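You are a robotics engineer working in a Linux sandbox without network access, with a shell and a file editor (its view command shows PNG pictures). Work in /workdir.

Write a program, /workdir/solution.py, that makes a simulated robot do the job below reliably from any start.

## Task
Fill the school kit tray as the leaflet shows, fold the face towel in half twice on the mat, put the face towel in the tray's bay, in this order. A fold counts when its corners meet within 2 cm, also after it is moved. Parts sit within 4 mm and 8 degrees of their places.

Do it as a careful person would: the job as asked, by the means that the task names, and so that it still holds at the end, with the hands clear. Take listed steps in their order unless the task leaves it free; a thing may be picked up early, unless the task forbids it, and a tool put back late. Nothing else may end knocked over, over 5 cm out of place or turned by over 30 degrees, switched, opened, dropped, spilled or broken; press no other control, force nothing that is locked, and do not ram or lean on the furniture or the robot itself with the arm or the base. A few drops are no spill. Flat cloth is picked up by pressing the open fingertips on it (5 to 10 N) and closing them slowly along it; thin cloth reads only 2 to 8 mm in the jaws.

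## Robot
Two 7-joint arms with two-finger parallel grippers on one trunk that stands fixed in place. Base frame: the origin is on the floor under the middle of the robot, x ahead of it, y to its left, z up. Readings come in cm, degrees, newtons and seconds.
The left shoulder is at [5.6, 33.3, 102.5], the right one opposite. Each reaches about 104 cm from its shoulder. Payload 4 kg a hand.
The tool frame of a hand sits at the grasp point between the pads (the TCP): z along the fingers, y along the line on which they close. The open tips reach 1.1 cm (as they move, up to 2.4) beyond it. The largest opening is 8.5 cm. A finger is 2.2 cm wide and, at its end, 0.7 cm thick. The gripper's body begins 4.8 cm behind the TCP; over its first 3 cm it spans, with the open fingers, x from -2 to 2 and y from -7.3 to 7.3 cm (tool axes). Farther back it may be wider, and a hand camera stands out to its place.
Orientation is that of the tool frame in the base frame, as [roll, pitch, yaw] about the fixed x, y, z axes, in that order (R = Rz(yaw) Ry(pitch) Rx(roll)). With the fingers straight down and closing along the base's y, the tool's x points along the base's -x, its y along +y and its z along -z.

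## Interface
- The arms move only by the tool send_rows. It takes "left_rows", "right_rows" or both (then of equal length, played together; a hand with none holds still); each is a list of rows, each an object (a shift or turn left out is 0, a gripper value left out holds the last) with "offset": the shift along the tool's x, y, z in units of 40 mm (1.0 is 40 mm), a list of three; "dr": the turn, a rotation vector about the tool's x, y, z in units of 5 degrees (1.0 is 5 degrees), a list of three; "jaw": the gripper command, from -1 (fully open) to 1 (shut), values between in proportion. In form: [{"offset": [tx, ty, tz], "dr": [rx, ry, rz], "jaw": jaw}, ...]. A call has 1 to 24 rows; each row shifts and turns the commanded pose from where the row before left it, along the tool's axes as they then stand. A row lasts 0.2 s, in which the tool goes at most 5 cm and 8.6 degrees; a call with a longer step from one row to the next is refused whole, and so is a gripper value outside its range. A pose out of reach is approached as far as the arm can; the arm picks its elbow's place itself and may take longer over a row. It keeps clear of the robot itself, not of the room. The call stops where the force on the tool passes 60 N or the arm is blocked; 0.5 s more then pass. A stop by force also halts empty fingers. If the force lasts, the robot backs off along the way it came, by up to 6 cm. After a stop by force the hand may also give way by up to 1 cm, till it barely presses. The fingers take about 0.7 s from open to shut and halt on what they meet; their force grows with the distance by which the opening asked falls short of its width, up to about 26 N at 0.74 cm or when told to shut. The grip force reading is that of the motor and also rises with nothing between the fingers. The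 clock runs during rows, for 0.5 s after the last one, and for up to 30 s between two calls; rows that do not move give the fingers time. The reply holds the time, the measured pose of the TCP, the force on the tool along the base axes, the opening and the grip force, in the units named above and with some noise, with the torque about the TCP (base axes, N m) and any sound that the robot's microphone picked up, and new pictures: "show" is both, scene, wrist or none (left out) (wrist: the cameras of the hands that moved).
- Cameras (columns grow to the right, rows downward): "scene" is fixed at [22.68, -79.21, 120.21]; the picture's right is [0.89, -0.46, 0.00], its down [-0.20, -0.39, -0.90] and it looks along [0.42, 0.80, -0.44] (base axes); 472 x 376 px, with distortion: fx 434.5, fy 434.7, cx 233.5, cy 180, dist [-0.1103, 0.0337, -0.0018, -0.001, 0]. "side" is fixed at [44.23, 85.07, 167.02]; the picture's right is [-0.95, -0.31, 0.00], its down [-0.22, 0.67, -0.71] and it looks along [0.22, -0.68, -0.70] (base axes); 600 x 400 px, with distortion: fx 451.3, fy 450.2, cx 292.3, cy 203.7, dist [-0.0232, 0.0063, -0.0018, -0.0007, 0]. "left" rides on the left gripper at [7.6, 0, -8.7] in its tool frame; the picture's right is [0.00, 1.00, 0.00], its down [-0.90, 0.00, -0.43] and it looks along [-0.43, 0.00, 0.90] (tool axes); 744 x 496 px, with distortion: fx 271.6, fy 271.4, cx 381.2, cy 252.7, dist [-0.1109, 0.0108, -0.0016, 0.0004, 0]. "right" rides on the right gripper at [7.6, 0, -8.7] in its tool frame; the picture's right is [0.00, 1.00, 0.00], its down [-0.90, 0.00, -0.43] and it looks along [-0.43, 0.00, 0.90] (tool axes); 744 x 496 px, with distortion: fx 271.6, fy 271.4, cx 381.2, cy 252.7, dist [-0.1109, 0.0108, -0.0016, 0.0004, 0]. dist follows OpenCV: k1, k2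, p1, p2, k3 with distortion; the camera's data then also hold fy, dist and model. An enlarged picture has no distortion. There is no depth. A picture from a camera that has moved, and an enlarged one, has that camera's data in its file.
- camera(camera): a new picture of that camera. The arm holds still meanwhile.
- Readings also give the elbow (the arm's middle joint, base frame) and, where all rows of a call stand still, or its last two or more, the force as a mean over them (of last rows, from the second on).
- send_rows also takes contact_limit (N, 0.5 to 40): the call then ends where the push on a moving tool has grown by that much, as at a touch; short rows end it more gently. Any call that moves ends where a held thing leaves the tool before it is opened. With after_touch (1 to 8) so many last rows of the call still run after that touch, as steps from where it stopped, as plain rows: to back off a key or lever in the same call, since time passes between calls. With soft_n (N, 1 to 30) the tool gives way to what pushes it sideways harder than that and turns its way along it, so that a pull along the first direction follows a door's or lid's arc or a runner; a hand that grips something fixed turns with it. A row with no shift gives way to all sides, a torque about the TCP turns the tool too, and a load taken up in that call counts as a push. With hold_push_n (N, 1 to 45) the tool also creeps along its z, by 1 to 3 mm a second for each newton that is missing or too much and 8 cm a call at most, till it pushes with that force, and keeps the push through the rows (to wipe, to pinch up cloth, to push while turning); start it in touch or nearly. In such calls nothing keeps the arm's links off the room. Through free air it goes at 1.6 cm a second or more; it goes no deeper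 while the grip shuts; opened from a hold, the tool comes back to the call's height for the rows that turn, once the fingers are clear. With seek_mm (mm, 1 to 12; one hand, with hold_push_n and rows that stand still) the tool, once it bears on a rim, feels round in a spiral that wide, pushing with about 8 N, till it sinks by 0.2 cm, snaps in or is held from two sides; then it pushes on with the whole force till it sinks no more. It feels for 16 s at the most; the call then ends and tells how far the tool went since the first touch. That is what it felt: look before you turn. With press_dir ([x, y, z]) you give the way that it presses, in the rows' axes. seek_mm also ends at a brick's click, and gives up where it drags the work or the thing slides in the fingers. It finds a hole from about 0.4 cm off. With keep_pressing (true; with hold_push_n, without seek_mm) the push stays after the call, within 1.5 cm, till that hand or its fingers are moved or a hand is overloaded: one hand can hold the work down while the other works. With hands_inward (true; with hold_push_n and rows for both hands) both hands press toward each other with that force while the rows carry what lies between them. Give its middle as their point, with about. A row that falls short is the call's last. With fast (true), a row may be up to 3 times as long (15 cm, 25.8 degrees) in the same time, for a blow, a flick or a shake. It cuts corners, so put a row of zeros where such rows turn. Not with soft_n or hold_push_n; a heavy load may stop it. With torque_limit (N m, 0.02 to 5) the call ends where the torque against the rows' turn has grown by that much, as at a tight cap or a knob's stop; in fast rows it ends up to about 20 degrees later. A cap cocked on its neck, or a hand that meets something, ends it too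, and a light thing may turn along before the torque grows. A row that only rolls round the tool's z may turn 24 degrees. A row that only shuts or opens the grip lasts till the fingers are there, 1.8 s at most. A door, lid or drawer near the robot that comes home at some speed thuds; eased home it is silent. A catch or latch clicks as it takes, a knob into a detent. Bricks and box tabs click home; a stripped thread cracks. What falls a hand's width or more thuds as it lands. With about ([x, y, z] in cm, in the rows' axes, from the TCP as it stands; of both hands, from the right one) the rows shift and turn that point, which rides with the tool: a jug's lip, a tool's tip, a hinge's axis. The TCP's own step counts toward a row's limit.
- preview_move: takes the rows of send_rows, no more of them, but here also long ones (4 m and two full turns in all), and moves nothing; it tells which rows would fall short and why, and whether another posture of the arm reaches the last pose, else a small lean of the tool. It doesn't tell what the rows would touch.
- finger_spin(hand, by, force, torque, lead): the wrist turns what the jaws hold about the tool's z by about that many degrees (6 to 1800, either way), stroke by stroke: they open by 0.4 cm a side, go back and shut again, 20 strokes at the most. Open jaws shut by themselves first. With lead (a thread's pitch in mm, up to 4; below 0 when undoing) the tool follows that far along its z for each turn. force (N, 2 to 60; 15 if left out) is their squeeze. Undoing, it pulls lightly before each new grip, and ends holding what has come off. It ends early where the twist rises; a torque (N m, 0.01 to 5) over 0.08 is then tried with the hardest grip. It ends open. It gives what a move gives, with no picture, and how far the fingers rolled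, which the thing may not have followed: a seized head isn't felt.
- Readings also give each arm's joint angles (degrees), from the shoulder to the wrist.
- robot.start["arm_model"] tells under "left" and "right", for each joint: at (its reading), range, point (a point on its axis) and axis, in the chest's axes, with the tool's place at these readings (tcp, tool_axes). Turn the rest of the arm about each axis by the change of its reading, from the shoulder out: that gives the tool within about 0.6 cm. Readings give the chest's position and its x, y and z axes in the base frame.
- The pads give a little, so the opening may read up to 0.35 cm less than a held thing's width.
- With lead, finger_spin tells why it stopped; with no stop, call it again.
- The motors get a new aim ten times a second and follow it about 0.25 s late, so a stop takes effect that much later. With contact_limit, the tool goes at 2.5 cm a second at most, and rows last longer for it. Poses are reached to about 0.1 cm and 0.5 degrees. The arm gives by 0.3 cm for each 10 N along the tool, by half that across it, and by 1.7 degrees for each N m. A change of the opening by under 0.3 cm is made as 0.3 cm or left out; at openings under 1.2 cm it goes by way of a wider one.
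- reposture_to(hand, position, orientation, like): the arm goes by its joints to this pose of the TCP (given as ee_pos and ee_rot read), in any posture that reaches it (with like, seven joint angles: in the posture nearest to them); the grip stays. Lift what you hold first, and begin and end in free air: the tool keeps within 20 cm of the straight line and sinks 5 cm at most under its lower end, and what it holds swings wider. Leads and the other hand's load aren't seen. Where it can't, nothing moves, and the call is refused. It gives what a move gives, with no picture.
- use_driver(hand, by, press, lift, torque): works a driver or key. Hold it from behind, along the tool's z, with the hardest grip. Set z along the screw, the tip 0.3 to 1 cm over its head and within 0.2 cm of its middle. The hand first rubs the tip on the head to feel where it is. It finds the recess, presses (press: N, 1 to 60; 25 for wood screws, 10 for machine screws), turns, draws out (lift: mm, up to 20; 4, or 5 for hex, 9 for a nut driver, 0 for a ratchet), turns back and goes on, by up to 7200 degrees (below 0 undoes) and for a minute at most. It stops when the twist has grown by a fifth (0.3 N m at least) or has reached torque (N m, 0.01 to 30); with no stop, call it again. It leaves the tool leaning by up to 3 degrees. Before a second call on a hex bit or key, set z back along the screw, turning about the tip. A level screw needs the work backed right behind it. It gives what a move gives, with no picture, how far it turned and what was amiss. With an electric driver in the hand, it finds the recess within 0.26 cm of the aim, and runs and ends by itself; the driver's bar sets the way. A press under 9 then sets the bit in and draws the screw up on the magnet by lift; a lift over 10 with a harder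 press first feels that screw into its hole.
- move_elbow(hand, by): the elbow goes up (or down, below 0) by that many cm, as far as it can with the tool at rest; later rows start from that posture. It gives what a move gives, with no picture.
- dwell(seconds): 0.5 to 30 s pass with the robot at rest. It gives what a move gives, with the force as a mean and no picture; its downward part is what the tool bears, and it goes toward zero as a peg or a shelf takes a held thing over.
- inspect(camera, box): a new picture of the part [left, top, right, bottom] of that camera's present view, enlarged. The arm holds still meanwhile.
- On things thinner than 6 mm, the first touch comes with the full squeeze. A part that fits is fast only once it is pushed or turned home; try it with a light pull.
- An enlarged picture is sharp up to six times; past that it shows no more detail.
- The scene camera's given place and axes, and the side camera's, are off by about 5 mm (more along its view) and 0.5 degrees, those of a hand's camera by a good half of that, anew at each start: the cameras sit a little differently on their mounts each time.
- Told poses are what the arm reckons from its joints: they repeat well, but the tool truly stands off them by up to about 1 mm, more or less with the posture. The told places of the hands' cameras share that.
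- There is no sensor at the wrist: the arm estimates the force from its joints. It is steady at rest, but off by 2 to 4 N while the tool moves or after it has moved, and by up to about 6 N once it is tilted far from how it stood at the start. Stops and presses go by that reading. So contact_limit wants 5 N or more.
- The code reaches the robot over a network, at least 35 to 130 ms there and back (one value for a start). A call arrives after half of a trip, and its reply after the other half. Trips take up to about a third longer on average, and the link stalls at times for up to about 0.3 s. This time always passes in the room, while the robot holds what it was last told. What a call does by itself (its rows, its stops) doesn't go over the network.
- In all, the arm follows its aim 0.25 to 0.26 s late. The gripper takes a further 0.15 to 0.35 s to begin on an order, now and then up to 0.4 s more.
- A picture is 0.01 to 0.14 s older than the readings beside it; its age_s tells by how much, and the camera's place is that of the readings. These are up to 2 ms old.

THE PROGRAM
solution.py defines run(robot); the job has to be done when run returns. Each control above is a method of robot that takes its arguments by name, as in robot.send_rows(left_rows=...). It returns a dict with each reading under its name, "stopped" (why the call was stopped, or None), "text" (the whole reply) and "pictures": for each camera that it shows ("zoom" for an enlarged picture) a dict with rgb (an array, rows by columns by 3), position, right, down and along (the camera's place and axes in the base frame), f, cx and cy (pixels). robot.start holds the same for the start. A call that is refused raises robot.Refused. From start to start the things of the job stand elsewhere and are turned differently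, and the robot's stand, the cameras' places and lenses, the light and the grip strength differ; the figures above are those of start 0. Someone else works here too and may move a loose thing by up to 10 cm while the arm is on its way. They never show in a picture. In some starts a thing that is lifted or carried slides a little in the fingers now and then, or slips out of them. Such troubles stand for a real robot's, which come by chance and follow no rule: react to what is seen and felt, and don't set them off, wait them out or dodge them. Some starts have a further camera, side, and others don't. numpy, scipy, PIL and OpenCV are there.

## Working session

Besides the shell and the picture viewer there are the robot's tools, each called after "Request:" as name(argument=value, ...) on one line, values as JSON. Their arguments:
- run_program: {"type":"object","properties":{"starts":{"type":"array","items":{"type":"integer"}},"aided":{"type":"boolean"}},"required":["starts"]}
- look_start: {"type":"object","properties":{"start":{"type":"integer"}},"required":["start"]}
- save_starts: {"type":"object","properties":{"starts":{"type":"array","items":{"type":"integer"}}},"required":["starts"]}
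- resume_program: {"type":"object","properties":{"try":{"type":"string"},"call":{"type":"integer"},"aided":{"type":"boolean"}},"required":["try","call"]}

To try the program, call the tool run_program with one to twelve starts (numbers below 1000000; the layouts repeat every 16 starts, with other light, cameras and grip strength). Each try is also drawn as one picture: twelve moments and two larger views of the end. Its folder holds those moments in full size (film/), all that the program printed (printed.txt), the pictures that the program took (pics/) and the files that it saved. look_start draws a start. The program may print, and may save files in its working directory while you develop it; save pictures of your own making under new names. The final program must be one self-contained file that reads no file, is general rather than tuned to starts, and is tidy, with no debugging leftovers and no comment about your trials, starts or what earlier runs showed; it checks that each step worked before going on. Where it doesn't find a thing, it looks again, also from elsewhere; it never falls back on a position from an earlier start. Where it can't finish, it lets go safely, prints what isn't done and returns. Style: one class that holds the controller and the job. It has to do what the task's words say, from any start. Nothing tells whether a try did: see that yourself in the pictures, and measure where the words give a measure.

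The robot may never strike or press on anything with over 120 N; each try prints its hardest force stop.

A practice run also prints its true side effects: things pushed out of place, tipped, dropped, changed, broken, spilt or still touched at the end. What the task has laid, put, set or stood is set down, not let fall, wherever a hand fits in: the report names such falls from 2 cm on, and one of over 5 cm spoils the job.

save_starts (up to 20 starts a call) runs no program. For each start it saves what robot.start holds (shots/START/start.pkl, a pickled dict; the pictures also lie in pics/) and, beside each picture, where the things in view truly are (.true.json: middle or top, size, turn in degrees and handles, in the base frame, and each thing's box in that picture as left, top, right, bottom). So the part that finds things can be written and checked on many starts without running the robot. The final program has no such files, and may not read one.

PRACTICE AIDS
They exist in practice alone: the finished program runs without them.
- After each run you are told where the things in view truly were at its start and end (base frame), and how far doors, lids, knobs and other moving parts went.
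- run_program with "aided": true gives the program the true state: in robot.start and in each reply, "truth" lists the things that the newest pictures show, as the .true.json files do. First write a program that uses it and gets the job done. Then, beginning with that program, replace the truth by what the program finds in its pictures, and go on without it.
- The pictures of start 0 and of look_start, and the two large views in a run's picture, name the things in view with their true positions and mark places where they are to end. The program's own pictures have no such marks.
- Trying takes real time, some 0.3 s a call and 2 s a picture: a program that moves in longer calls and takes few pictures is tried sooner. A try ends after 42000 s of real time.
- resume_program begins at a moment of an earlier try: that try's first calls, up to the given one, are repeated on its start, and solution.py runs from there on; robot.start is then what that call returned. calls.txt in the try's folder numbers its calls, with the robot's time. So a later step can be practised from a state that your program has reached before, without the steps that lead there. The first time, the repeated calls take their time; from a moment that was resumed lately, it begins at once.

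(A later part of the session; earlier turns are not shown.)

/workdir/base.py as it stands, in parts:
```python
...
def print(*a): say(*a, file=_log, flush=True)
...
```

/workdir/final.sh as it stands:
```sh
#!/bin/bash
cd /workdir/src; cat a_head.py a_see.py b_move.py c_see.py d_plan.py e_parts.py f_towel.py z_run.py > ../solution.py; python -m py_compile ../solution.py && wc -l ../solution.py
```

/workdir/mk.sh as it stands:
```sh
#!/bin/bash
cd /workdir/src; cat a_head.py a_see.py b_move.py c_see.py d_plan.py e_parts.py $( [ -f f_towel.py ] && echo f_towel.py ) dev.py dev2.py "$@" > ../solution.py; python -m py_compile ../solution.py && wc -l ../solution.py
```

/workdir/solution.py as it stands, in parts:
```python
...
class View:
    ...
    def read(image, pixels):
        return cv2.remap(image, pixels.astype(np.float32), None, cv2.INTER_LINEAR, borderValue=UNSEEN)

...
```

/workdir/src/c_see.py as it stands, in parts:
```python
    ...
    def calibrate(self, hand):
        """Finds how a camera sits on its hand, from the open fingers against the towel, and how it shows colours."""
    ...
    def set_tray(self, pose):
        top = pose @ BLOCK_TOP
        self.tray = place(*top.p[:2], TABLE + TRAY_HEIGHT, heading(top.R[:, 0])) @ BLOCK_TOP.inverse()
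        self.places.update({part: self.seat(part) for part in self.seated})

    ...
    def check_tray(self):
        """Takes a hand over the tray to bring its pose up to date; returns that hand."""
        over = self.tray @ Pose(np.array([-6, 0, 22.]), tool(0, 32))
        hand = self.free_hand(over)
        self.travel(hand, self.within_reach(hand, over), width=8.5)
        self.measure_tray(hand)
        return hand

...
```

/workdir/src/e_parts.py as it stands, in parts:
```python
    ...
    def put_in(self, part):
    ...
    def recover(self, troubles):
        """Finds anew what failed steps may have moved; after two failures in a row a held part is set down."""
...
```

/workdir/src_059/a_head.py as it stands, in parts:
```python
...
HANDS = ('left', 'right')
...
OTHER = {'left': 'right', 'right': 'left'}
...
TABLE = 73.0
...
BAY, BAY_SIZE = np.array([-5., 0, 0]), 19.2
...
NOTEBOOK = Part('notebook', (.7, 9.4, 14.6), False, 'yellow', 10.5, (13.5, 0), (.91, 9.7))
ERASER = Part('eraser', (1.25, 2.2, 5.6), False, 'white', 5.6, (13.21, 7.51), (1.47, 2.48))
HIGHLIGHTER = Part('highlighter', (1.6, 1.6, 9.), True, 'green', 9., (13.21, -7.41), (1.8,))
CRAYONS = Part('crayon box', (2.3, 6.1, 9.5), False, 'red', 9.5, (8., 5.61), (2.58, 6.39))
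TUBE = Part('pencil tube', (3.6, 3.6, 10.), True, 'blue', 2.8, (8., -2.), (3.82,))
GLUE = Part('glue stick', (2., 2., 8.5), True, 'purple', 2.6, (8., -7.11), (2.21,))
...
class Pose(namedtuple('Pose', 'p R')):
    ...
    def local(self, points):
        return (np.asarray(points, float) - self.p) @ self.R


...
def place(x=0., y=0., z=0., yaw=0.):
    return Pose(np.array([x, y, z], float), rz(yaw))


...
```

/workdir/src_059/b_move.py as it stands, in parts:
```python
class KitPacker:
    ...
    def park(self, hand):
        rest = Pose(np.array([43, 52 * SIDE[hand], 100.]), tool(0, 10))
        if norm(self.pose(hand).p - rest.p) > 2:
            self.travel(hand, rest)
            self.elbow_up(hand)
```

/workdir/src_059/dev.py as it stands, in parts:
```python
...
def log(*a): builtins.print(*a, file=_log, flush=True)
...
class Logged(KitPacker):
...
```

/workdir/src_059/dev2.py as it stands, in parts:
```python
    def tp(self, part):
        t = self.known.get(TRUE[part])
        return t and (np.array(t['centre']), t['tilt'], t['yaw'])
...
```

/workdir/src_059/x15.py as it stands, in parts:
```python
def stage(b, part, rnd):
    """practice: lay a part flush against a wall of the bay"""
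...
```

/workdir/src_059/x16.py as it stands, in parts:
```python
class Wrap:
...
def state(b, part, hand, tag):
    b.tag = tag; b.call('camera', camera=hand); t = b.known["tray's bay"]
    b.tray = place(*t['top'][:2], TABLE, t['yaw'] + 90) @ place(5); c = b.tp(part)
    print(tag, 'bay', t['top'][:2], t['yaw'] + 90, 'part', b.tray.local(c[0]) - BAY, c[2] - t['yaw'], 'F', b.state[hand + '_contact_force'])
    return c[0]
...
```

View /workdir/runs/065_start14/film.png

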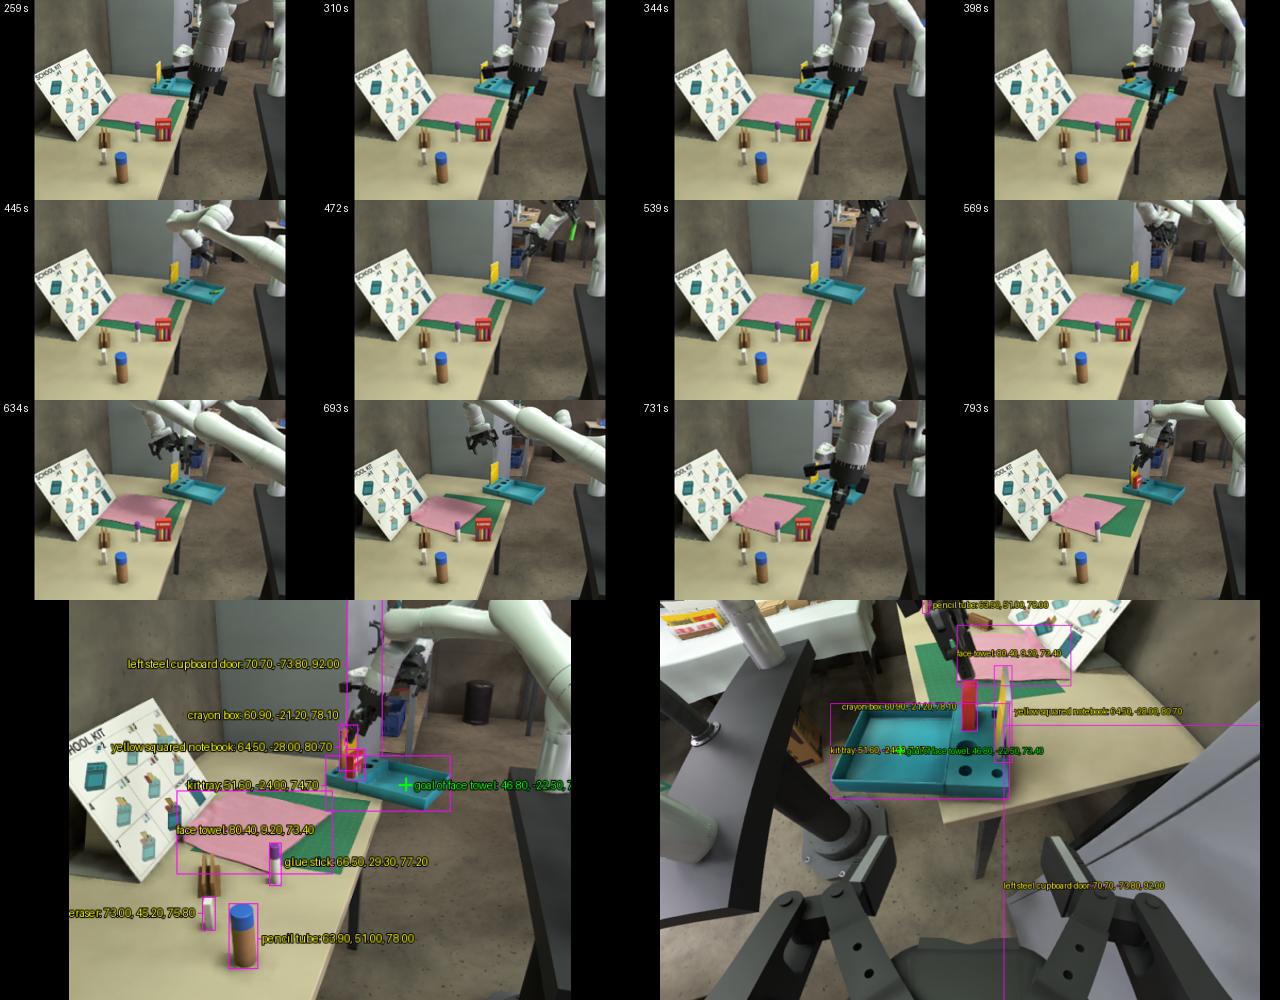

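```bash
cd /workdir; cat src/x15.py; sed -n '163,170p' runs/057_start14/log.txt | cut -c1-150
```

```text
def stage(b, part, rnd):
    """practice: lay a part flush against a wall of the bay"""
    b.step('stage', part.name)
    things = b.obstacles(b.tray, b.places, part)
    holds = list(itertools.product(HANDS, b.grips(part, False)))
    takes = b.best_ends(part, holds, b.places[part], things, True)
    wall = rnd.choice([0, 90, 180, 270]); fall = wall + rnd.choice([-90, 90]); corner = rnd.choice([0, 1, 1, -1])
    bay = b.tray @ place(*BAY[:2], FLOOR); d = bay.R @ rz(fall)[:, 0]; n = bay.R @ rz(wall)[:, 0]
    foot = bay.p - d * min(5., part.size[2] / 2 + 1)
    yaws = [fall + k for k in (0, 180)] if part is CRAYONS else [fall + k for k in range(0, 360, 90 if not part.round else 30)]
    c, (i, stop) = cheapest((c + b.grip_cost(*holds[i], stop, things, False), (i, stop)) for i, (c, _) in takes.items() for stop in [Pose(foot, bay.R @ rz(y)) for y in yaws])
    hand, grip = holds[i]; b.park(OTHER[hand]); b.take(part, Leg(hand, grip, takes[i][1], None)); b.stand_down(hand, stop); b.step('stage', part.name)
    def push(stops, along, width, step):
        c, (h, path) = cheapest((sum(strain(h, p) for p in path) + lean / 10, (h, path)) for h in HANDS for az in (0, 180) for lean in (0, 10, 20, 30)
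                                for path in [[fingertips(s, tool(heading(along) + az, lean), width) for s in stops]])
        if c == np.inf: return
        b.park(OTHER[h]); b.travel(h, path[0].shifted(6 * UP), width=width); b.move({h: path[0]}, 1.5); b.move({h: path[1]}, step); b.move({h: b.pose(h).shifted(-.5 * unit(stops[1] - stops[0]))}); b.rise(h, 6)
    top = foot + (part.size[2] - 1.5) * UP
    push([top - d * (part.size[0] / 2 + 2.5), top + d * 3.], n if rnd.random() < .5 else d, 0, 1.)
    b.places.pop(part)
    def true():
        b.check_tray(); t = b.tp(part); log('STAGED', part.name, b.tray.local(t[0]), t[1:]); return t[0]
    c = true(); bay = b.tray @ place(*BAY[:2], FLOOR)
    half = part.size[1] / 2 if part.round or c[2] - TABLE - FLOOR < (part.size[0] + part.size[1]) / 4 else part.size[0] / 2
    on = bay.p + d * np.clip((c - bay.p) @ d, -2, 2) + .3 * UP
    if (c - bay.p) @ n > -4:
        push([on + n * max(-7.5, (c - bay.p) @ n - half - 4), on + n * (9.6 - 2 * half - 1.15)], n, 3. if part is ERASER else 4.5, .5)
    c = true(); bay = b.tray @ place(*BAY[:2], FLOOR)
    if corner:
        e = d * corner; on = bay.p + n * min(7.9, (c - bay.p) @ n) + .3 * UP
        if (c - bay.p) @ e - part.size[2] / 2 > -6:
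            push([on + e * ((c - bay.p) @ e - part.size[2] / 2 - 2), on + e * (9.6 - part.size[2] - 1.2)], e, 0, .5)
        c = true()
    print('\n', part.name, np.round(b.tray.local(c) - BAY, 1), end=' ')
    b.astray[part] = c; b.places[part] = place(*c)
def run(robot):
    import traceback
    b = Logged(robot); key = int(abs(robot.start['pictures']['scene']['position'][0]) * 100)
    rnd = np.random.default_rng(key)
    try:
        b.find_bench()
        if key in PLAIN:
            b.fill_tray()
        else:
            b.find_loose_parts(); b.shift_tray(b.bench @ place(-PULL)); b.find_strays()
            order = [LEAFLET_ORDER[1:][(key + k) % 5] for k in range(3)]
            for part in [NOTEBOOK] + sorted(order, key=LEAFLET_ORDER.index):
                if part is not NOTEBOOK: stage(b, part, rnd)
                troubles, b.shunned = [], []
                while part not in b.seated:
                    try:
                        b.recover(troubles)
                        if part not in b.seated: b.put_in(part)
                    except Failed as trouble:
                        troubles.append(trouble)
                        if len(troubles) > 8: raise
    except Exception as e:
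        log(traceback.format_exc()); print('ERROR', repr(e))
    print('\nseated', len(b.seated), 'calls', b.n, 'real', round(time.time() - b.t0))
PLAIN = [1650, 6200]
   tray [ 59.96 -26.02  73.  ] yaw 0.1 tilt 0.0 err [ 0.06 -0.03] 0.1
RESULT notebook [ 73.46 -25.99  73.4 ] yaw 0.1 tilt 0.0 | centre err [ 0.06 -0.19  0.  ] true tilt 90 yaw -90.0
== stage highlighter real 548
87 t172 send 17 R [ 43.04 -52.05 100.04] F [-1.5, 0.3, -2.1] w 1.44 0.0 q [-43, 12, -15, 103, -2, 56, 30] 
      err [ 0.04 -0.05  0.04] [0.  0.  0.1]
== take highlighter real 558
88 t176 send 17 L [66.07 40.48 85.8 ] F [0.0, 0.3, -0.2] w 3.24 0.0 q [-25, 43, -18, 85, -3, 39, 49] 
      err [-0.2   0.11  0.  ] [0.1  0.14 0.09]
```

```bash
cd /workdir; cat > src/x18.py <<'E'
def run(robot):
    import traceback
    b = Logged(Wrap(robot)); rnd = np.random.default_rng(5)
    t = b.known["tray's bay"]; b.tray = place(*t['top'][:2], TABLE, t['yaw'] + 90) @ place(5)
    b.bench = place(65.6, -26, TABLE, 0) @ place(5); b.seated = [NOTEBOOK]; b.set_tray(b.tray)
    try:
        for h in HANDS: b.park(OTHER[h]); b.calibrate(h)
        b.check_tray()
        for part, (x, y, yaw) in {CRAYONS: (57, 25.9, -162), ERASER: (73, 45.2, -72), TUBE: (63.9, 51, 0), GLUE: (66.5, 29.3, 0), HIGHLIGHTER: (66.7, 40, 0)}.items():
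            b.places[part] = place(x, y, TABLE, yaw + 90)
        b.stand = place(79.3, 32.8, TABLE, 26)
        for part in (CRAYONS, TUBE):
            stage(b, part, rnd)
            troubles, b.shunned = [], []
            while part not in b.seated:
                try:
                    b.recover(troubles); t = b.known["tray's bay"]
                    print('\n', b.tray.local(b.tp(part)[0]) - BAY, b.tp(part)[2] - t['yaw'], 'tray', t['top'][:2], t['yaw'] + 90, end=' ')
                    if part not in b.seated: b.put_in(part)
                except Failed as trouble:
                    troubles.append(trouble)
                    if len(troubles) > 8: raise
    except Exception as e:
        log(traceback.format_exc()); print('END', repr(e))
E
./mk.sh x15.py x16.py x18.py; grep -n "RESULT\|examined\|survey" runs/057_start14/log.txt | head -12 | cut -c1-170; sed -n 39,57p runs/057_start14/log.txt | cut -c1-170
```

```text
2079 ../solution.py
39:== survey real 140
42:23 picture left survey
45:26 picture left survey
164:RESULT notebook [ 73.46 -25.99  73.4 ] yaw 0.1 tilt 0.0 | centre err [ 0.06 -0.19  0.  ] true tilt 90 yaw -90.0
264:   examined highlighter [ 45.42 -34.97  74.25] yaw -179.4 tilt 90.6 | centre err [ 0.02 -0.13  0.  ] true tilt 90 yaw 91.0
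315:   examined highlighter [ 41.32 -30.62  74.2 ] yaw 179.0 tilt 90.7 | centre err [ 0.02 -0.1  -0.05] true tilt 90 yaw 89.0
365:   examined highlighter [ 46.38 -26.86  74.1 ] yaw -179.6 tilt 89.3 | centre err [-0.02 -0.19 -0.05] true tilt 90 yaw 90.0
415:   examined highlighter [ 35.54 -28.56  74.23] yaw -141.0 tilt 91.1 | centre err [ 0.03 -0.03 -0.05] true tilt 90 yaw 129.0
515:   examined highlighter [ 40.72 -25.93  74.24] yaw -105.3 tilt 90.0 | centre err [-0.09 -0.09  0.04] true tilt 90 yaw -15.0
608:RESULT highlighter [ 61.9  -35.14  73.4 ] yaw -17.6 tilt 0.0 | centre err [-0.   -0.04  0.  ] true tilt 0 yaw -72.0
691:   examined crayon box [ 45.12 -15.38  74.6 ] yaw 12.5 tilt 89.9 | centre err [ 0.04 -0.14  0.1 ] true tilt 90 yaw -108.0
734:   examined crayon box [ 48.07 -17.9   74.6 ] yaw 23.8 tilt 89.7 | centre err [ 0.08 -0.04  0.12] true tilt 90 yaw -96.0
== survey real 140
21 t41 send 11 L [54.49 30.06 97.94] F [0.7, 1.6, 2.5] w 8.52 0.1 q [6, 10, 1, 118, 8, 19, -12] 
      err [ 0.    0.04 -0.06] [ 0.   -0.3  -0.04]
23 picture left survey
24 t45 send 10 L [65.41 50.11 97.94] F [0.7, 1.6, 1.7] w 8.52 0.0 q [-30, 28, -12, 93, -10, 30, 28] 
      err [ 0.01  0.05 -0.06] [-0.17  0.2  -0.05]
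26 picture left survey
   locate notebook 0.65 [79.02 33.35 73.22] yaw 25.9 tilt 0.1
   locate highlighter 0.83 [66.63 40.15 72.99] yaw -33.9 tilt 0.1
   locate crayon box 0.83 [57.02 26.07 72.97] yaw -71.8 tilt 0.0
   locate pencil tube 0.90 [63.77 51.23 72.96] yaw 38.3 tilt 0.1
   locate glue stick 0.73 [66.42 29.55 72.96] yaw -78.1 tilt 0.0
   locate eraser 0.54 [72.89 45.43 73.01] yaw 17.7 tilt 0.1
   found notebook [79.02 33.35 73.22] yaw 25.9 tilt 0.1 | centre err [-0.27  0.55 -0.08] true tilt 90 yaw -64.0
   found highlighter [66.63 40.15 72.99] yaw -33.9 tilt 0.1 | centre err [-0.08  0.15 -0.01] true tilt 0 yaw -84.0
   found crayon box [57.02 26.07 72.97] yaw -71.8 tilt 0.0 | centre err [0.02 0.18 0.02] true tilt 0 yaw -162.0
   found pencil tube [63.77 51.23 72.96] yaw 38.3 tilt 0.1 | centre err [-0.12  0.22 -0.04] true tilt 0 yaw -29.0
   found glue stick [66.42 29.55 72.96] yaw -78.1 tilt 0.0 | centre err [-0.08  0.25  0.01] true tilt 0 yaw -67.0
   found eraser [72.89 45.43 73.01] yaw 17.7 tilt 0.1 | centre err [-0.11  0.23  0.01] true tilt 0 yaw -72.0
```

Request:
resume_program(try="057_start14", call=86, aided=true)

```text
start 14: the program ran to its end; ended at 491 s after 163 calls; force stops 0; side effects: none; picture: runs/067_start14/film.png
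truly, at the start (base frame, cm): crayon box middle [57.0, 25.9, 77.7], turned -162.0 degrees; yellow squared notebook middle [79.3, 32.8, 80.6], turned -64.0 degrees; eraser middle [73.0, 45.2, 75.8], turned -72.0 degrees; pencil tube middle [63.9, 51.0, 78.0], turned -29.0 degrees; glue stick middle [66.5, 29.3, 77.2], turned -67.0 degrees; highlighter middle [66.7, 40.0, 77.5], turned -84.0 degrees; face towel middle [74.3, 2.7, 73.3], its own corners [[58.0, 17.8, 73.3], [59.2, -12.4, 73.4], [89.6, -11.8, 73.3], [88.4, 18.4, 73.6]], 100% lying open; mat top [71.6, 5.5, 73.0], turned -90.0 degrees; tray's bay top [65.6, -26.0, 73.4], turned -90.0 degrees; tall riser middle [18.0, 90.5, 79.0], turned 0.0 degrees
truly, at the end (base frame, cm): crayon box middle [67.8, -20.4, 78.1], turned 90.0 degrees; yellow squared notebook middle [73.3, -25.8, 80.7], turned -90.0 degrees; eraser middle [73.0, 45.2, 75.8], turned -72.0 degrees; pencil tube middle [62.8, 46.2, 78.0], turned -32.0 degrees; glue stick middle [66.5, 29.3, 77.2], turned -67.0 degrees; highlighter middle [66.7, 40.0, 77.5], turned -84.0 degrees; face towel middle [74.3, 2.7, 73.3], its own corners [[58.0, 17.8, 73.3], [59.2, -12.4, 73.4], [89.6, -11.8, 73.3], [88.4, 18.4, 73.6]], 100% lying open; mat top [71.6, 5.5, 73.0], turned -90.0 degrees; tray's bay top [54.9, -26.0, 73.4], turned -90.0 degrees; notebook stand middle [79.3, 32.8, 74.6], turned -64.0 degrees; left steel cupboard door middle [70.7, -73.8, 92.0], turned to 0.0 degrees (shut 0.0, open 105.0); kit tray middle [59.9, -26.0, 74.7], turned -90.0 degrees
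truly, parts that move: left steel cupboard door turns from 0 (shut) to 105 (open) degrees: 0 at the start, 0 to 0 on the way, 0 at the end

 crayon box [-6.5 -1.1  1.5] 
 [-6.53 -1.12  1.5 ] -90.0 tray [54.9, -26.0] 0.0 [nudge] [1: the crayon box is not where it was] 
 [-4.39 -0.79  1.5 ] -90.0 tray [54.9, -26.0] 0.0 [nudge] [1: the crayon box is not where it was] 
 [-4.12 -0.85  1.5 ] -89.0 tray [54.9, -26.0] 0.0 END Slipped('something slipped out of the fingers')
```

```bash
cd /workdir; grep -n "== stage pencil" runs/067_start14/log.txt; tail -42 runs/067_start14/log.txt | grep -v "^ *File\|^ *~\|^ *err" | cut -c1-210
```

```text
287:== stage pencil tube real 738
      fit support 0.69 [-0.04  0.13 -0.02] [ 0.18  0.05 -0.  ] 0.1s
155 t483 send 1 L [63.55 51.26 86.18] F [2.0, 0.6, 1.7] w 5.23 0.2 q [-21, 42, 8, 84, -31, 48, 77] 
156 t484 send 1 L [63.54 51.26 85.88] F [1.2, 0.2, 2.7] w 5.23 0.1 q [-21, 42, 9, 84, -31, 47, 77] 
157 t486 send 8 L [63.52 51.24 82.28] F [0.3, 0.3, 2.4] w 5.23 0.1 q [-22, 45, 7, 86, -32, 42, 79] 
158 t488 send 1 L [63.54 51.28 82.4 ] F [0.3, 1.1, 2.0] w 3.55 13.0 q [-22, 45, 7, 86, -32, 42, 79] 
159 t489 send 2 L [63.56 51.23 83.92] F [0.6, 1.2, 0.5] w 3.55 12.4 q [-22, 44, 7, 85, -32, 44, 78] 
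== stand down real 770
160 t491 send 24 L [61.96 42.29 93.41] F [0.7, 0.1, 0.7] w 2.88 0.0 q [-12, 33, 9, 87, -26, 53, 70] stopped in row 7 (left hand): the held thing left the tool; the commanded pose is now the measured one stopped
Traceback (most recent call last):
<run_path>.Slipped: something slipped out of the fingers
```

```bash
cd /workdir; cat src/c_see.py
```

```text
    # ------------------------------------------------------------------ seeing

    def view(self, hand, pose, picture=None):
        """What a hand's camera shows from a pose of that hand."""
        poses = {hand: pose, OTHER[hand]: self.pose(OTHER[hand])}
        hands = [(hand_shape(round(self.width(each), 1)), poses[each], .03) for each in HANDS]
        return View(picture or self.robot.start['pictures'][hand], pose @ self.mount[hand], hands, self.gains[hand])

    def look(self, hand, points=None):
        """A picture from a hand's camera at rest: all of its view, or enlarged round some points."""
        self.call('dwell', seconds=.5)
        pose = self.pose(hand)
        if points is None:
            return self.view(hand, pose, self.call('camera', camera=hand)['pictures'][hand])
        wide = self.view(hand, pose)
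        pixels = np.clip(wide.project(points), 0, wide.size)
        least = max(.17, 4.5 / norm(points - wide.pose.p).min())
        half = wide.size / 2 * np.clip(((np.ptp(pixels, axis=0) + 24) / wide.size).max(), least, .9)
        centre = np.clip((pixels.min(0) + pixels.max(0)) / 2, half, wide.size - half)
        box = np.r_[centre - half, centre + half].astype(int).tolist()
        return self.view(hand, pose, self.call('inspect', camera=hand, box=box)['pictures']['zoom'])

    def balance_white(self, hand, view):
        """Finds a camera's colour cast from the table top beside the mat and the tray."""
        bare = self.bench.apply([(u, v, 0) for u in range(-18, 15) for v in range(-12, 90) if u < -16 or v > 54 or v < -10])
        samples = view.read(view.rgb, view.project(bare[view.shows(bare)])[None])[0] + 1.
        shares = samples / samples.sum(1, keepdims=True)
        table = shares[(norm(shares - TABLE_COLOUR) < .08) & (samples.sum(1) > 280) & (samples.max(1) < 253)]
        if len(table) > 50:
            self.gains[hand] = TABLE_COLOUR / np.median(table, 0)

    def calibrate(self, hand):
        """Finds how a camera sits on its hand, from the open fingers against the towel, and how it shows colours."""
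        for u in (-2, 4, -8):
            over = self.bench.apply([u, MAT[1], 24])
            self.travel(hand, self.within_reach(hand, Pose(over, tool(heading(over - SHOULDER[hand]), 33))), width=8.5)
            view = self.look(hand, (self.pose(hand) @ FINGERS_FRAME).apply(OPEN_FINGERS.points))
            view.hands, fingers = [], self.pose(hand) @ FINGERS_FRAME
            seen, support = fit(OPEN_FINGERS, fingers, view.pose, (.25, .25, .5, .1, .1, .3), [view], [])
            if support > .55:
                self.mount[hand] = FINGERS_FRAME @ seen.inverse() @ view.pose
                return self.balance_white(hand, self.look(hand))
        raise Failed('the %s camera does not see its fingers' % hand)

    def in_sight(self, without):
        """The things that may hide a part, or the tray, as (shape, pose, margin)."""
        things = [(part_shape(part), pose, .03 if part in self.seated else .15)
                  for part, pose in self.places.items() if part is not without]
        things += [(part_shape(part), self.pose(hand) @ grip.tool.inverse(), .3)
                   for hand, (part, grip) in self.held.items() if part is not without]
        things += [(STAND, self.stand, .15)] if self.stand else []
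        return things + ([(BLOCK, self.tray, .05), (WALLS, self.tray, .1)] if without else [])

    def fit_tray(self, guess, view, spread=(.4, .4, .15, .2, .2, 1.5)):
        return fit(BLOCK, guess, guess @ BLOCK_TOP, spread, [view], self.in_sight(None))

    def set_tray(self, pose):
        top = pose @ BLOCK_TOP
        self.tray = place(*top.p[:2], TABLE + TRAY_HEIGHT, heading(top.R[:, 0])) @ BLOCK_TOP.inverse()
        self.places.update({part: self.seat(part) for part in self.seated})

    def locate_tray(self, views):
        """Searches pictures for the tray; tells whether it is in one."""
        points = box_points((-14.8, -9.8, .2), (14.8, 9.8, 3.3), 5.)
        guesses = spot(points, place(z=TABLE), views, [view.match('teal') for view in views], lambda p: p[:, 0] > 20)
        fits = [self.fit_tray(guess @ place(yaw=yaw), view, (.8, .8, .3, .2, .2, 3))
                for _, guess in guesses[:2] for yaw in (0, 180) for view in views if view.shows(guess.p)]
        pose, support = max(fits, key=lambda found: found[1], default=(None, 0))
        if support > .5:
            self.set_tray(pose)
        return support > .5

    def measure_tray(self, hand):
        """Brings the tray's pose up to date from where a hand stands."""
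        for _ in range(2):
            pose, support = self.fit_tray(self.tray, self.look(hand, self.tray.apply(BLOCK.points)))
            if support > .55:
                return self.set_tray(pose)
            self.locate_tray([self.look(hand)])
        raise Failed('the tray is not to be seen')

    def check_tray(self):
        """Takes a hand over the tray to bring its pose up to date; returns that hand."""
        over = self.tray @ Pose(np.array([-6, 0, 22.]), tool(0, 32))
        hand = self.free_hand(over)
        self.travel(hand, self.within_reach(hand, over), width=8.5)
        self.measure_tray(hand)
        return hand

    def ground(self, point):
        """The height on which a thing would lie at a point."""
        u, v, _ = self.tray.local(point)
        if abs(u) < 15 and abs(v) < 10:
            return TABLE + (TRAY_HEIGHT if u > 5 else FLOOR)
        return TABLE + TOWEL_THICKNESS * (np.abs(self.bench.local(point) - MAT)[:2].max() < TOWEL / 2)

    def on_table(self, points):
        u, v, _ = self.bench.local(points).T
        return (u > -27) & (v > -15) & (v < 103) & (u < np.where((v > 1) & (v < 61), 19, 43))

    def fit_part(self, part, guess, views, spread):
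        """Fits a part that stands or lies; the notebook stands in its stand."""
        others = self.in_sight(part) + [(STAND, guess, .3)] * int(part is NOTEBOOK and guess.R[2, 2] > .9)
        pose, support = fit(part_shape(part), guess, Pose(middle(part, guess), np.eye(3)), spread, views, others)
        if part.round and pose.R[2, 2] < .9:
            pose = pose @ place(yaw=wrap(heading(-pose.R[2]), 15))
        return pose, support

    def locate(self, part, views, stances, spread=(.5, .5, .15, .5, .5, 10)):
        """Searches pictures for a part in some stances; returns (how sure, pose)."""
        covered = [self.bench.apply(LEAFLET), self.bench.apply(box_points((-15, -80, -TABLE), CABINET[1], 200.))]
        covered += [pose.apply(part_points(other, 50.) * 1.05) for other, pose in self.places.items() if other is not part]
        matches = [view.match(part.colour, covered if part.colour == 'white' else []) for view in views]

        def tried(guess):
            if guess.R[2, 2] > .9 and guess.R[:, 0] @ self.bench.R[:, 0] < 0:  # what stands faces the robot
                guess = guess @ place(yaw=180)
            pose, support = self.fit_part(part, guess, views, spread)
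            body = pose.apply(coloured_points(part, pose.R))[None]
            cover = [view.covers(match, body)[0] for view, match in zip(views, matches)]
            return support * min(1, max(cover) / .7) * np.clip(min(cover) / .25, 0, 1), pose

        found = [(0., None)]
        for stance in stances:
            points = coloured_points(part, stance.R)
            for _, guess in spot(points, stance.shifted((TABLE + .3) * UP), views, matches, self.on_table):
                centre = guess.apply(points.mean(0))
                if part is not NOTEBOOK or stance.R[2, 2] < .9:
                    guess = guess.shifted((self.ground(centre) - TABLE - .3) * UP)
                found.append(tried(guess))
                if part.round and part.cap < part.size[2] and stance.R[2, 2] < .9:
                    found.append(tried(reversed_ends(part, guess).shifted((part.size[2] - part.cap) * guess.R[:, 2])))
        best = max(found, key=lambda option: option[0])
        return max(best, tried(best[1]), key=lambda option: option[0]) if best[0] else best

    def free_hand(self, pose):
        """The empty hand that is nearest to a pose; the other one makes room for it."""
        hand = min((hand for hand in HANDS if hand not in self.held), key=lambda hand: norm(wrist_offset(hand, pose)))
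        self.park(OTHER[hand])
        return hand

    def survey(self, near):
        """Yields pictures of the bench from above, the last three at a time: first near a point, then farther off."""
        spots = [self.bench @ Pose(np.array([u, v, 25.]), tool(0, 32))
                 for u, v in ((-16, -5), (-5, 8), (-16, 24), (-5, 40), (-16, 56), (-5, 76), (-16, 86), (4, 66))]
        views = []
        for pose in sorted(spots, key=lambda pose: norm((pose.p + 9 * self.bench.R[:, 0] - near)[:2])):
            hand = self.free_hand(pose)
            self.travel(hand, self.within_reach(hand, pose), width=8.5)
            views.append(self.look(hand))
            yield views[-3:]

    def examine(self, part, point):
        """Looks from three sides at a point where a part may be; tells whether it has found its pose."""
        hand = self.free_hand(Pose(point, tool(0)))
        options, views = [], []
        for swing in (0, -35, 35, -70, 70):
            frame = place(*point[:2], CLEAR + 2, heading(point - SHOULDER[hand]) + swing)
            poses = [frame @ Pose(np.array(offset), tool(0, 25)) for offset in ((-3, -8, 0), (-15, 0, 0), (-3, 8, 0))]
            options.append((sum(min(30, strain(hand, pose)) for pose in poses) + abs(swing) / 5, poses))
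        for pose in cheapest(options)[1]:
            self.travel(hand, self.within_reach(hand, pose), width=8.5)
            views.append(self.look(hand, point + circle(part.size[2] + 8)))
        seat, support = self.fit_seated(part, views)
        if support > .5 and seat:
            self.seated.append(part)
            self.set_tray(self.tray)
            return True
        found = [self.locate(part, views, stances(part), (.5, .5, .4, 3, 3, 10))]
        if found[0][0] < .65:
            found.append(self.locate(part, views, stances(part, (-22, 22)), (.7, .7, 1, 9, 9, 10)))
        sure, pose = max(found, key=lambda option: option[0])
        if sure > .4:
            self.places[part] = self.head_first(part, pose, views) if lies(pose) else pose
        return sure > .4

    @staticmethod
    def head_first(part, pose, views):
        """Tells the ends of a lying part apart: toward its foot it shows more green."""
        lead = 0.
        for view in views:
            eye = pose.local(view.pose.p) - part.size[2] / 2 * UP
            face = flat(eye) * part.size[0] / 2 if part.round else np.sign(eye[0]) * part.size[0] / 2 * X
            across = np.linspace(-.4, .4, 15)[:, None] * part.size[1] * np.cross(UP, unit(face))
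            green = view.read(view.rgb[..., 1], view.project(pose.apply([face + across + share * part.size[2] * UP for share in (.27, .73)])))
            lead += unit(eye) @ unit(face) * (green[0].mean() - green[1].mean())
        return pose if lead > 0 else reversed_ends(part, pose)

    def fit_seated(self, part, views):
        """Whether a part, looked for in its socket, stands on the socket's floor; and how well the views bear that out."""
        seat = self.seat(part)
        pose, support = fit(part_shape(part), seat, seat @ place(z=2.), (.12, .12, .4, 2, 2, 1), views, self.in_sight(part))
        offset = seat.local(pose.p)
        return norm(offset[:2]) < .5 and abs(offset[2]) < .4, support

    def find_strays(self):
        """Finds the parts that have fallen or been moved."""
        for part, near in list(self.astray.items()):
            tried = [near] if self.places.pop(part, None) else []
            if not (tried and self.examine(part, near)):
                for views in self.survey(near):
                    sure, pose = max((self.locate(part, some, stances(part)) for some in (views[-1:], views[-2:])), key=lambda option: option[0])
                    if sure > .25 and all(norm(middle(part, pose) - point) > 4 for point in tried):
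                        tried.append(middle(part, pose))
                        if self.examine(part, tried[-1]):
                            break
                else:
                    raise Failed('the %s is not to be found' % part.name)
            if part is NOTEBOOK and self.places[part].R[2, 2] > .9 and part not in self.seated:
                self.stand = self.places[part]
            del self.astray[part]

    def find_loose_parts(self):
        """Finds the parts that stand on the bench, the notebook in its stand; what is doubtful gets a closer look later."""
        area = self.bench.apply([0, 65, 0])
        self.astray = dict.fromkeys(sorted(LEAFLET_ORDER, key=lambda part: part is ERASER), area)
        for views in itertools.islice(self.survey(area), 1, 5):
            for part in [part for part in self.astray if part not in self.places]:
                sure, pose = self.locate(part, views, [place()])
                if sure > .35:
                    self.places[part], self.astray[part] = pose, middle(part, pose)
                if sure > .52:
                    del self.astray[part]
            if len(self.places) == len(LEAFLET_ORDER):
                break
        self.stand = self.places.get(NOTEBOOK)

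    def watch(self, hand):
        """Takes the idle hand to where its camera sees, from the side, what the other hand holds."""
        worker = self.pose(OTHER[hand])
        part, grip = self.held[OTHER[hand]]
        where = worker @ grip.tool.inverse()
        arm = joints(OTHER[hand], worker)
        arm[1] = self.state[OTHER[hand] + '_elbow']
        arm, options = polyline(arm, 5.), []
        furniture = np.vstack([points for points, _ in self.obstacles(self.tray, {}, None)[:2]])
        for azimuth, distance, aside, lean in itertools.product(range(-135, 136, 15), (32, 42, 54, 68), (-35, 0, 35), (35, 55)):
            along = rz(azimuth)[:, 0]
            pose = Pose(at(where.p - distance * along, CLEAR + 3), tool(azimuth + aside, lean))
            cost = strain(hand, pose) + 8 * (1 - abs(along @ worker.R[:, 1])) + distance / 10
            if cost < np.inf and self.view(hand, pose).shows(where.apply([[0, 0, -5], [0, 0, 7]])).all():
                own = polyline(joints(hand, pose), 5.)
                cost += above(-norm(own[:, None] - arm).min(), -26, 3) + above(-norm(own[:, None] - furniture).min(), -16, 2)
                options.append((cost + above(-own[6:, 0].min(), -25, 3), pose))
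        shape, best = part_shape(part), []
        for cost, pose in sorted(options, key=lambda option: option[0])[:25]:
            shown = shape.points[shape.edges(where, self.view(hand, pose), self.in_sight(part))]
            best.append((cost + 10 / (1 + (shown[:, 2] < .1).sum() / 3), pose))
        if best:
            self.travel(hand, cheapest(best)[1], width=8.5)

    def measure_held(self, hand, at_tray):
        """Measures how a part sits in the fingers; at the tray, returns the tray's pose as that hand sees it."""
        part, grip = self.held[hand]
        if self.width(hand) < grip.width - .5:
            raise Failed('the %s is no longer in the fingers' % part.name)
        points = (self.pose(hand) @ grip.tool.inverse()).apply(part_points(part, 50.))
        points = np.vstack([points, self.tray.apply(BLOCK.points)]) if at_tray else np.vstack([points - 2 * UP, points])
        own, side = self.look(hand, points), self.look(OTHER[hand], points)
        tray = None
        if at_tray:
            tray, support = self.fit_tray(self.tray, own)
            if support < .45:
                raise Failed('the tray is not where it was')
            self.set_tray(tray)
            seen, support = fit(BLOCK, tray, side.pose, (.1, .1, .1, .25, .25, .25), [side], self.in_sight(None))
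            side.pose = tray @ seen.inverse() @ side.pose if support > .35 else side.pose
        pose = self.pose(hand)
        for doubt in (1, 3):
            where, support = fit(part_shape(part), pose @ grip.tool.inverse(), pose.shifted(pose.R[:, 2]),
                                 (.35 * doubt, .07, .35 * doubt, .5, 4 * doubt, .5), [own, side], self.in_sight(part))
            if support > .4:
                self.held[hand] = part, grip._replace(tool=where.inverse() @ pose)
                return tray
        raise Failed('the %s does not sit in the fingers as it should' % part.name)
```

```bash
cd /workdir; ./final.sh; diff solution.py solution_059.py; python - <<'E'
import ast,re,collections
s=open('solution.py').read(); t=ast.parse(s)
words=collections.Counter(re.findall(r'[A-Za-z_]\w*',s))
names=set()
for n in ast.walk(t):
    if isinstance(n,(ast.FunctionDef,ast.ClassDef)): names.add(n.name)
for n in t.body:
    if isinstance(n,ast.Assign):
        for x in n.targets: names|={y.id for y in ast.walk(x) if isinstance(y,ast.Name)}
    if isinstance(n,(ast.Import,ast.ImportFrom)): names|={a.asname or a.name for a in n.names}
print('used once:',[n for n in names if words[n]<2])
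print('classes:',[n.name for n in t.body if isinstance(n,ast.ClassDef)])
E
grep -n -i "open(\|pickle\|truth\|print(\|import os\|trial\|start [0-9]\|earlier\|debug\|imwrite\|\.save" solution.py; grep -n "#" solution.py | grep -v -- "-----" | cut -c1-200
```

```text
1810 ../solution.py
1383c1383
<                 path = (radius - .2) * UP + (2 * max(first, 0) + 4.5 * shares) * way
---
>                 path = radius * UP + (2 * max(first, 0) + 4.5 * shares) * way
1400c1400
<             if self.move({hand: path[0].shifted(.6 * UP)}, 1., contact_limit=10):
---
>             if self.move({hand: path[0].shifted(.4 * UP)}, 1., contact_limit=10):
used once: ['__matmul__']
classes: ['Pose', 'Failed', 'Slipped', 'Moved', 'Shape', 'View', 'KitPacker']
1803:            print('Not done: %s (%s).' % ('; '.join(to_do), trouble))
1805:            print('Done: the tray is filled, and the towel lies folded in its bay.')
22:LEAST_BEND = 6.  # the wrist flips where it straightens
23:TIP_RADIUS = 1.2  # of the fingertips, across their width
34:PULL = 11.  # how far the tray is drawn toward the robot while it is filled
36:PINCH = 4.5  # the opening of the jaws as they are pressed on cloth
37:SCOOPS = (1.9, 5), (2.2, 3), (1.6, 6)  # distances from the towel's end, and tilts, at which the outer finger takes both layers
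38:LEAST_WIDTH = {1: .15, 2: .49, 4: .8}  # what the jaws read with so many layers of towel in them
39:OVERHANG = 5.3  # how far the folded towel's corners are slid over the table's edge
41:# The hand's ways with the folded towel, as (x, z, tilt, opening): from the table's edge, and from the middle of the bay.
48:# The share of red in each colour, and its share of blue as the imaginary part.
56:# cap: the length of the upper end that has the colour; socket and hole: the place and size of its opening in the tray.
64:SPIRAL = .4  # the share of the notebook's width that is its binding
87:# tool: the TCP in the part's frame; skew: by how much the jaws meet the part askew before they shut.
89:# One hand's share of a part's way: it takes the part at `source` and brings it to `target`.
581:        self.shunned = []  # (hand, pose) that an arm has failed to take
638:        for hand, path in paths.items():  # friction stops the arm a little short of its aim
868:            if guess.R[2, 2] > .9 and guess.R[:, 0] @ self.bench.R[:, 0] < 0:  # what stands faces the robot
1379:            if part.round:  # it rolls, and the fingertips roll over it
1519:        fingers = hand_shape(round(self.width(hand), 1), 1.)  # they mirror the towel's colour
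1629:        # What the jaws have gathered unrolls as they open; they gather more where the fingers point into the cloth.
1631:        lead = 1.05 * onward + .3  # the inner layer gains on the outer one in the second fold, so it starts behind
1646:        # The jaws take both layers best where the fingers point toward the open edges.
1659:        inset += min((x for x, y, _ in spot.local(outline) if abs(y) < 1.1 and abs(x) < 3), default=0)  # the end need not be straight
1700:        with contextlib.suppress(Slipped):  # cloth that bulges between the fingers counts as held
```

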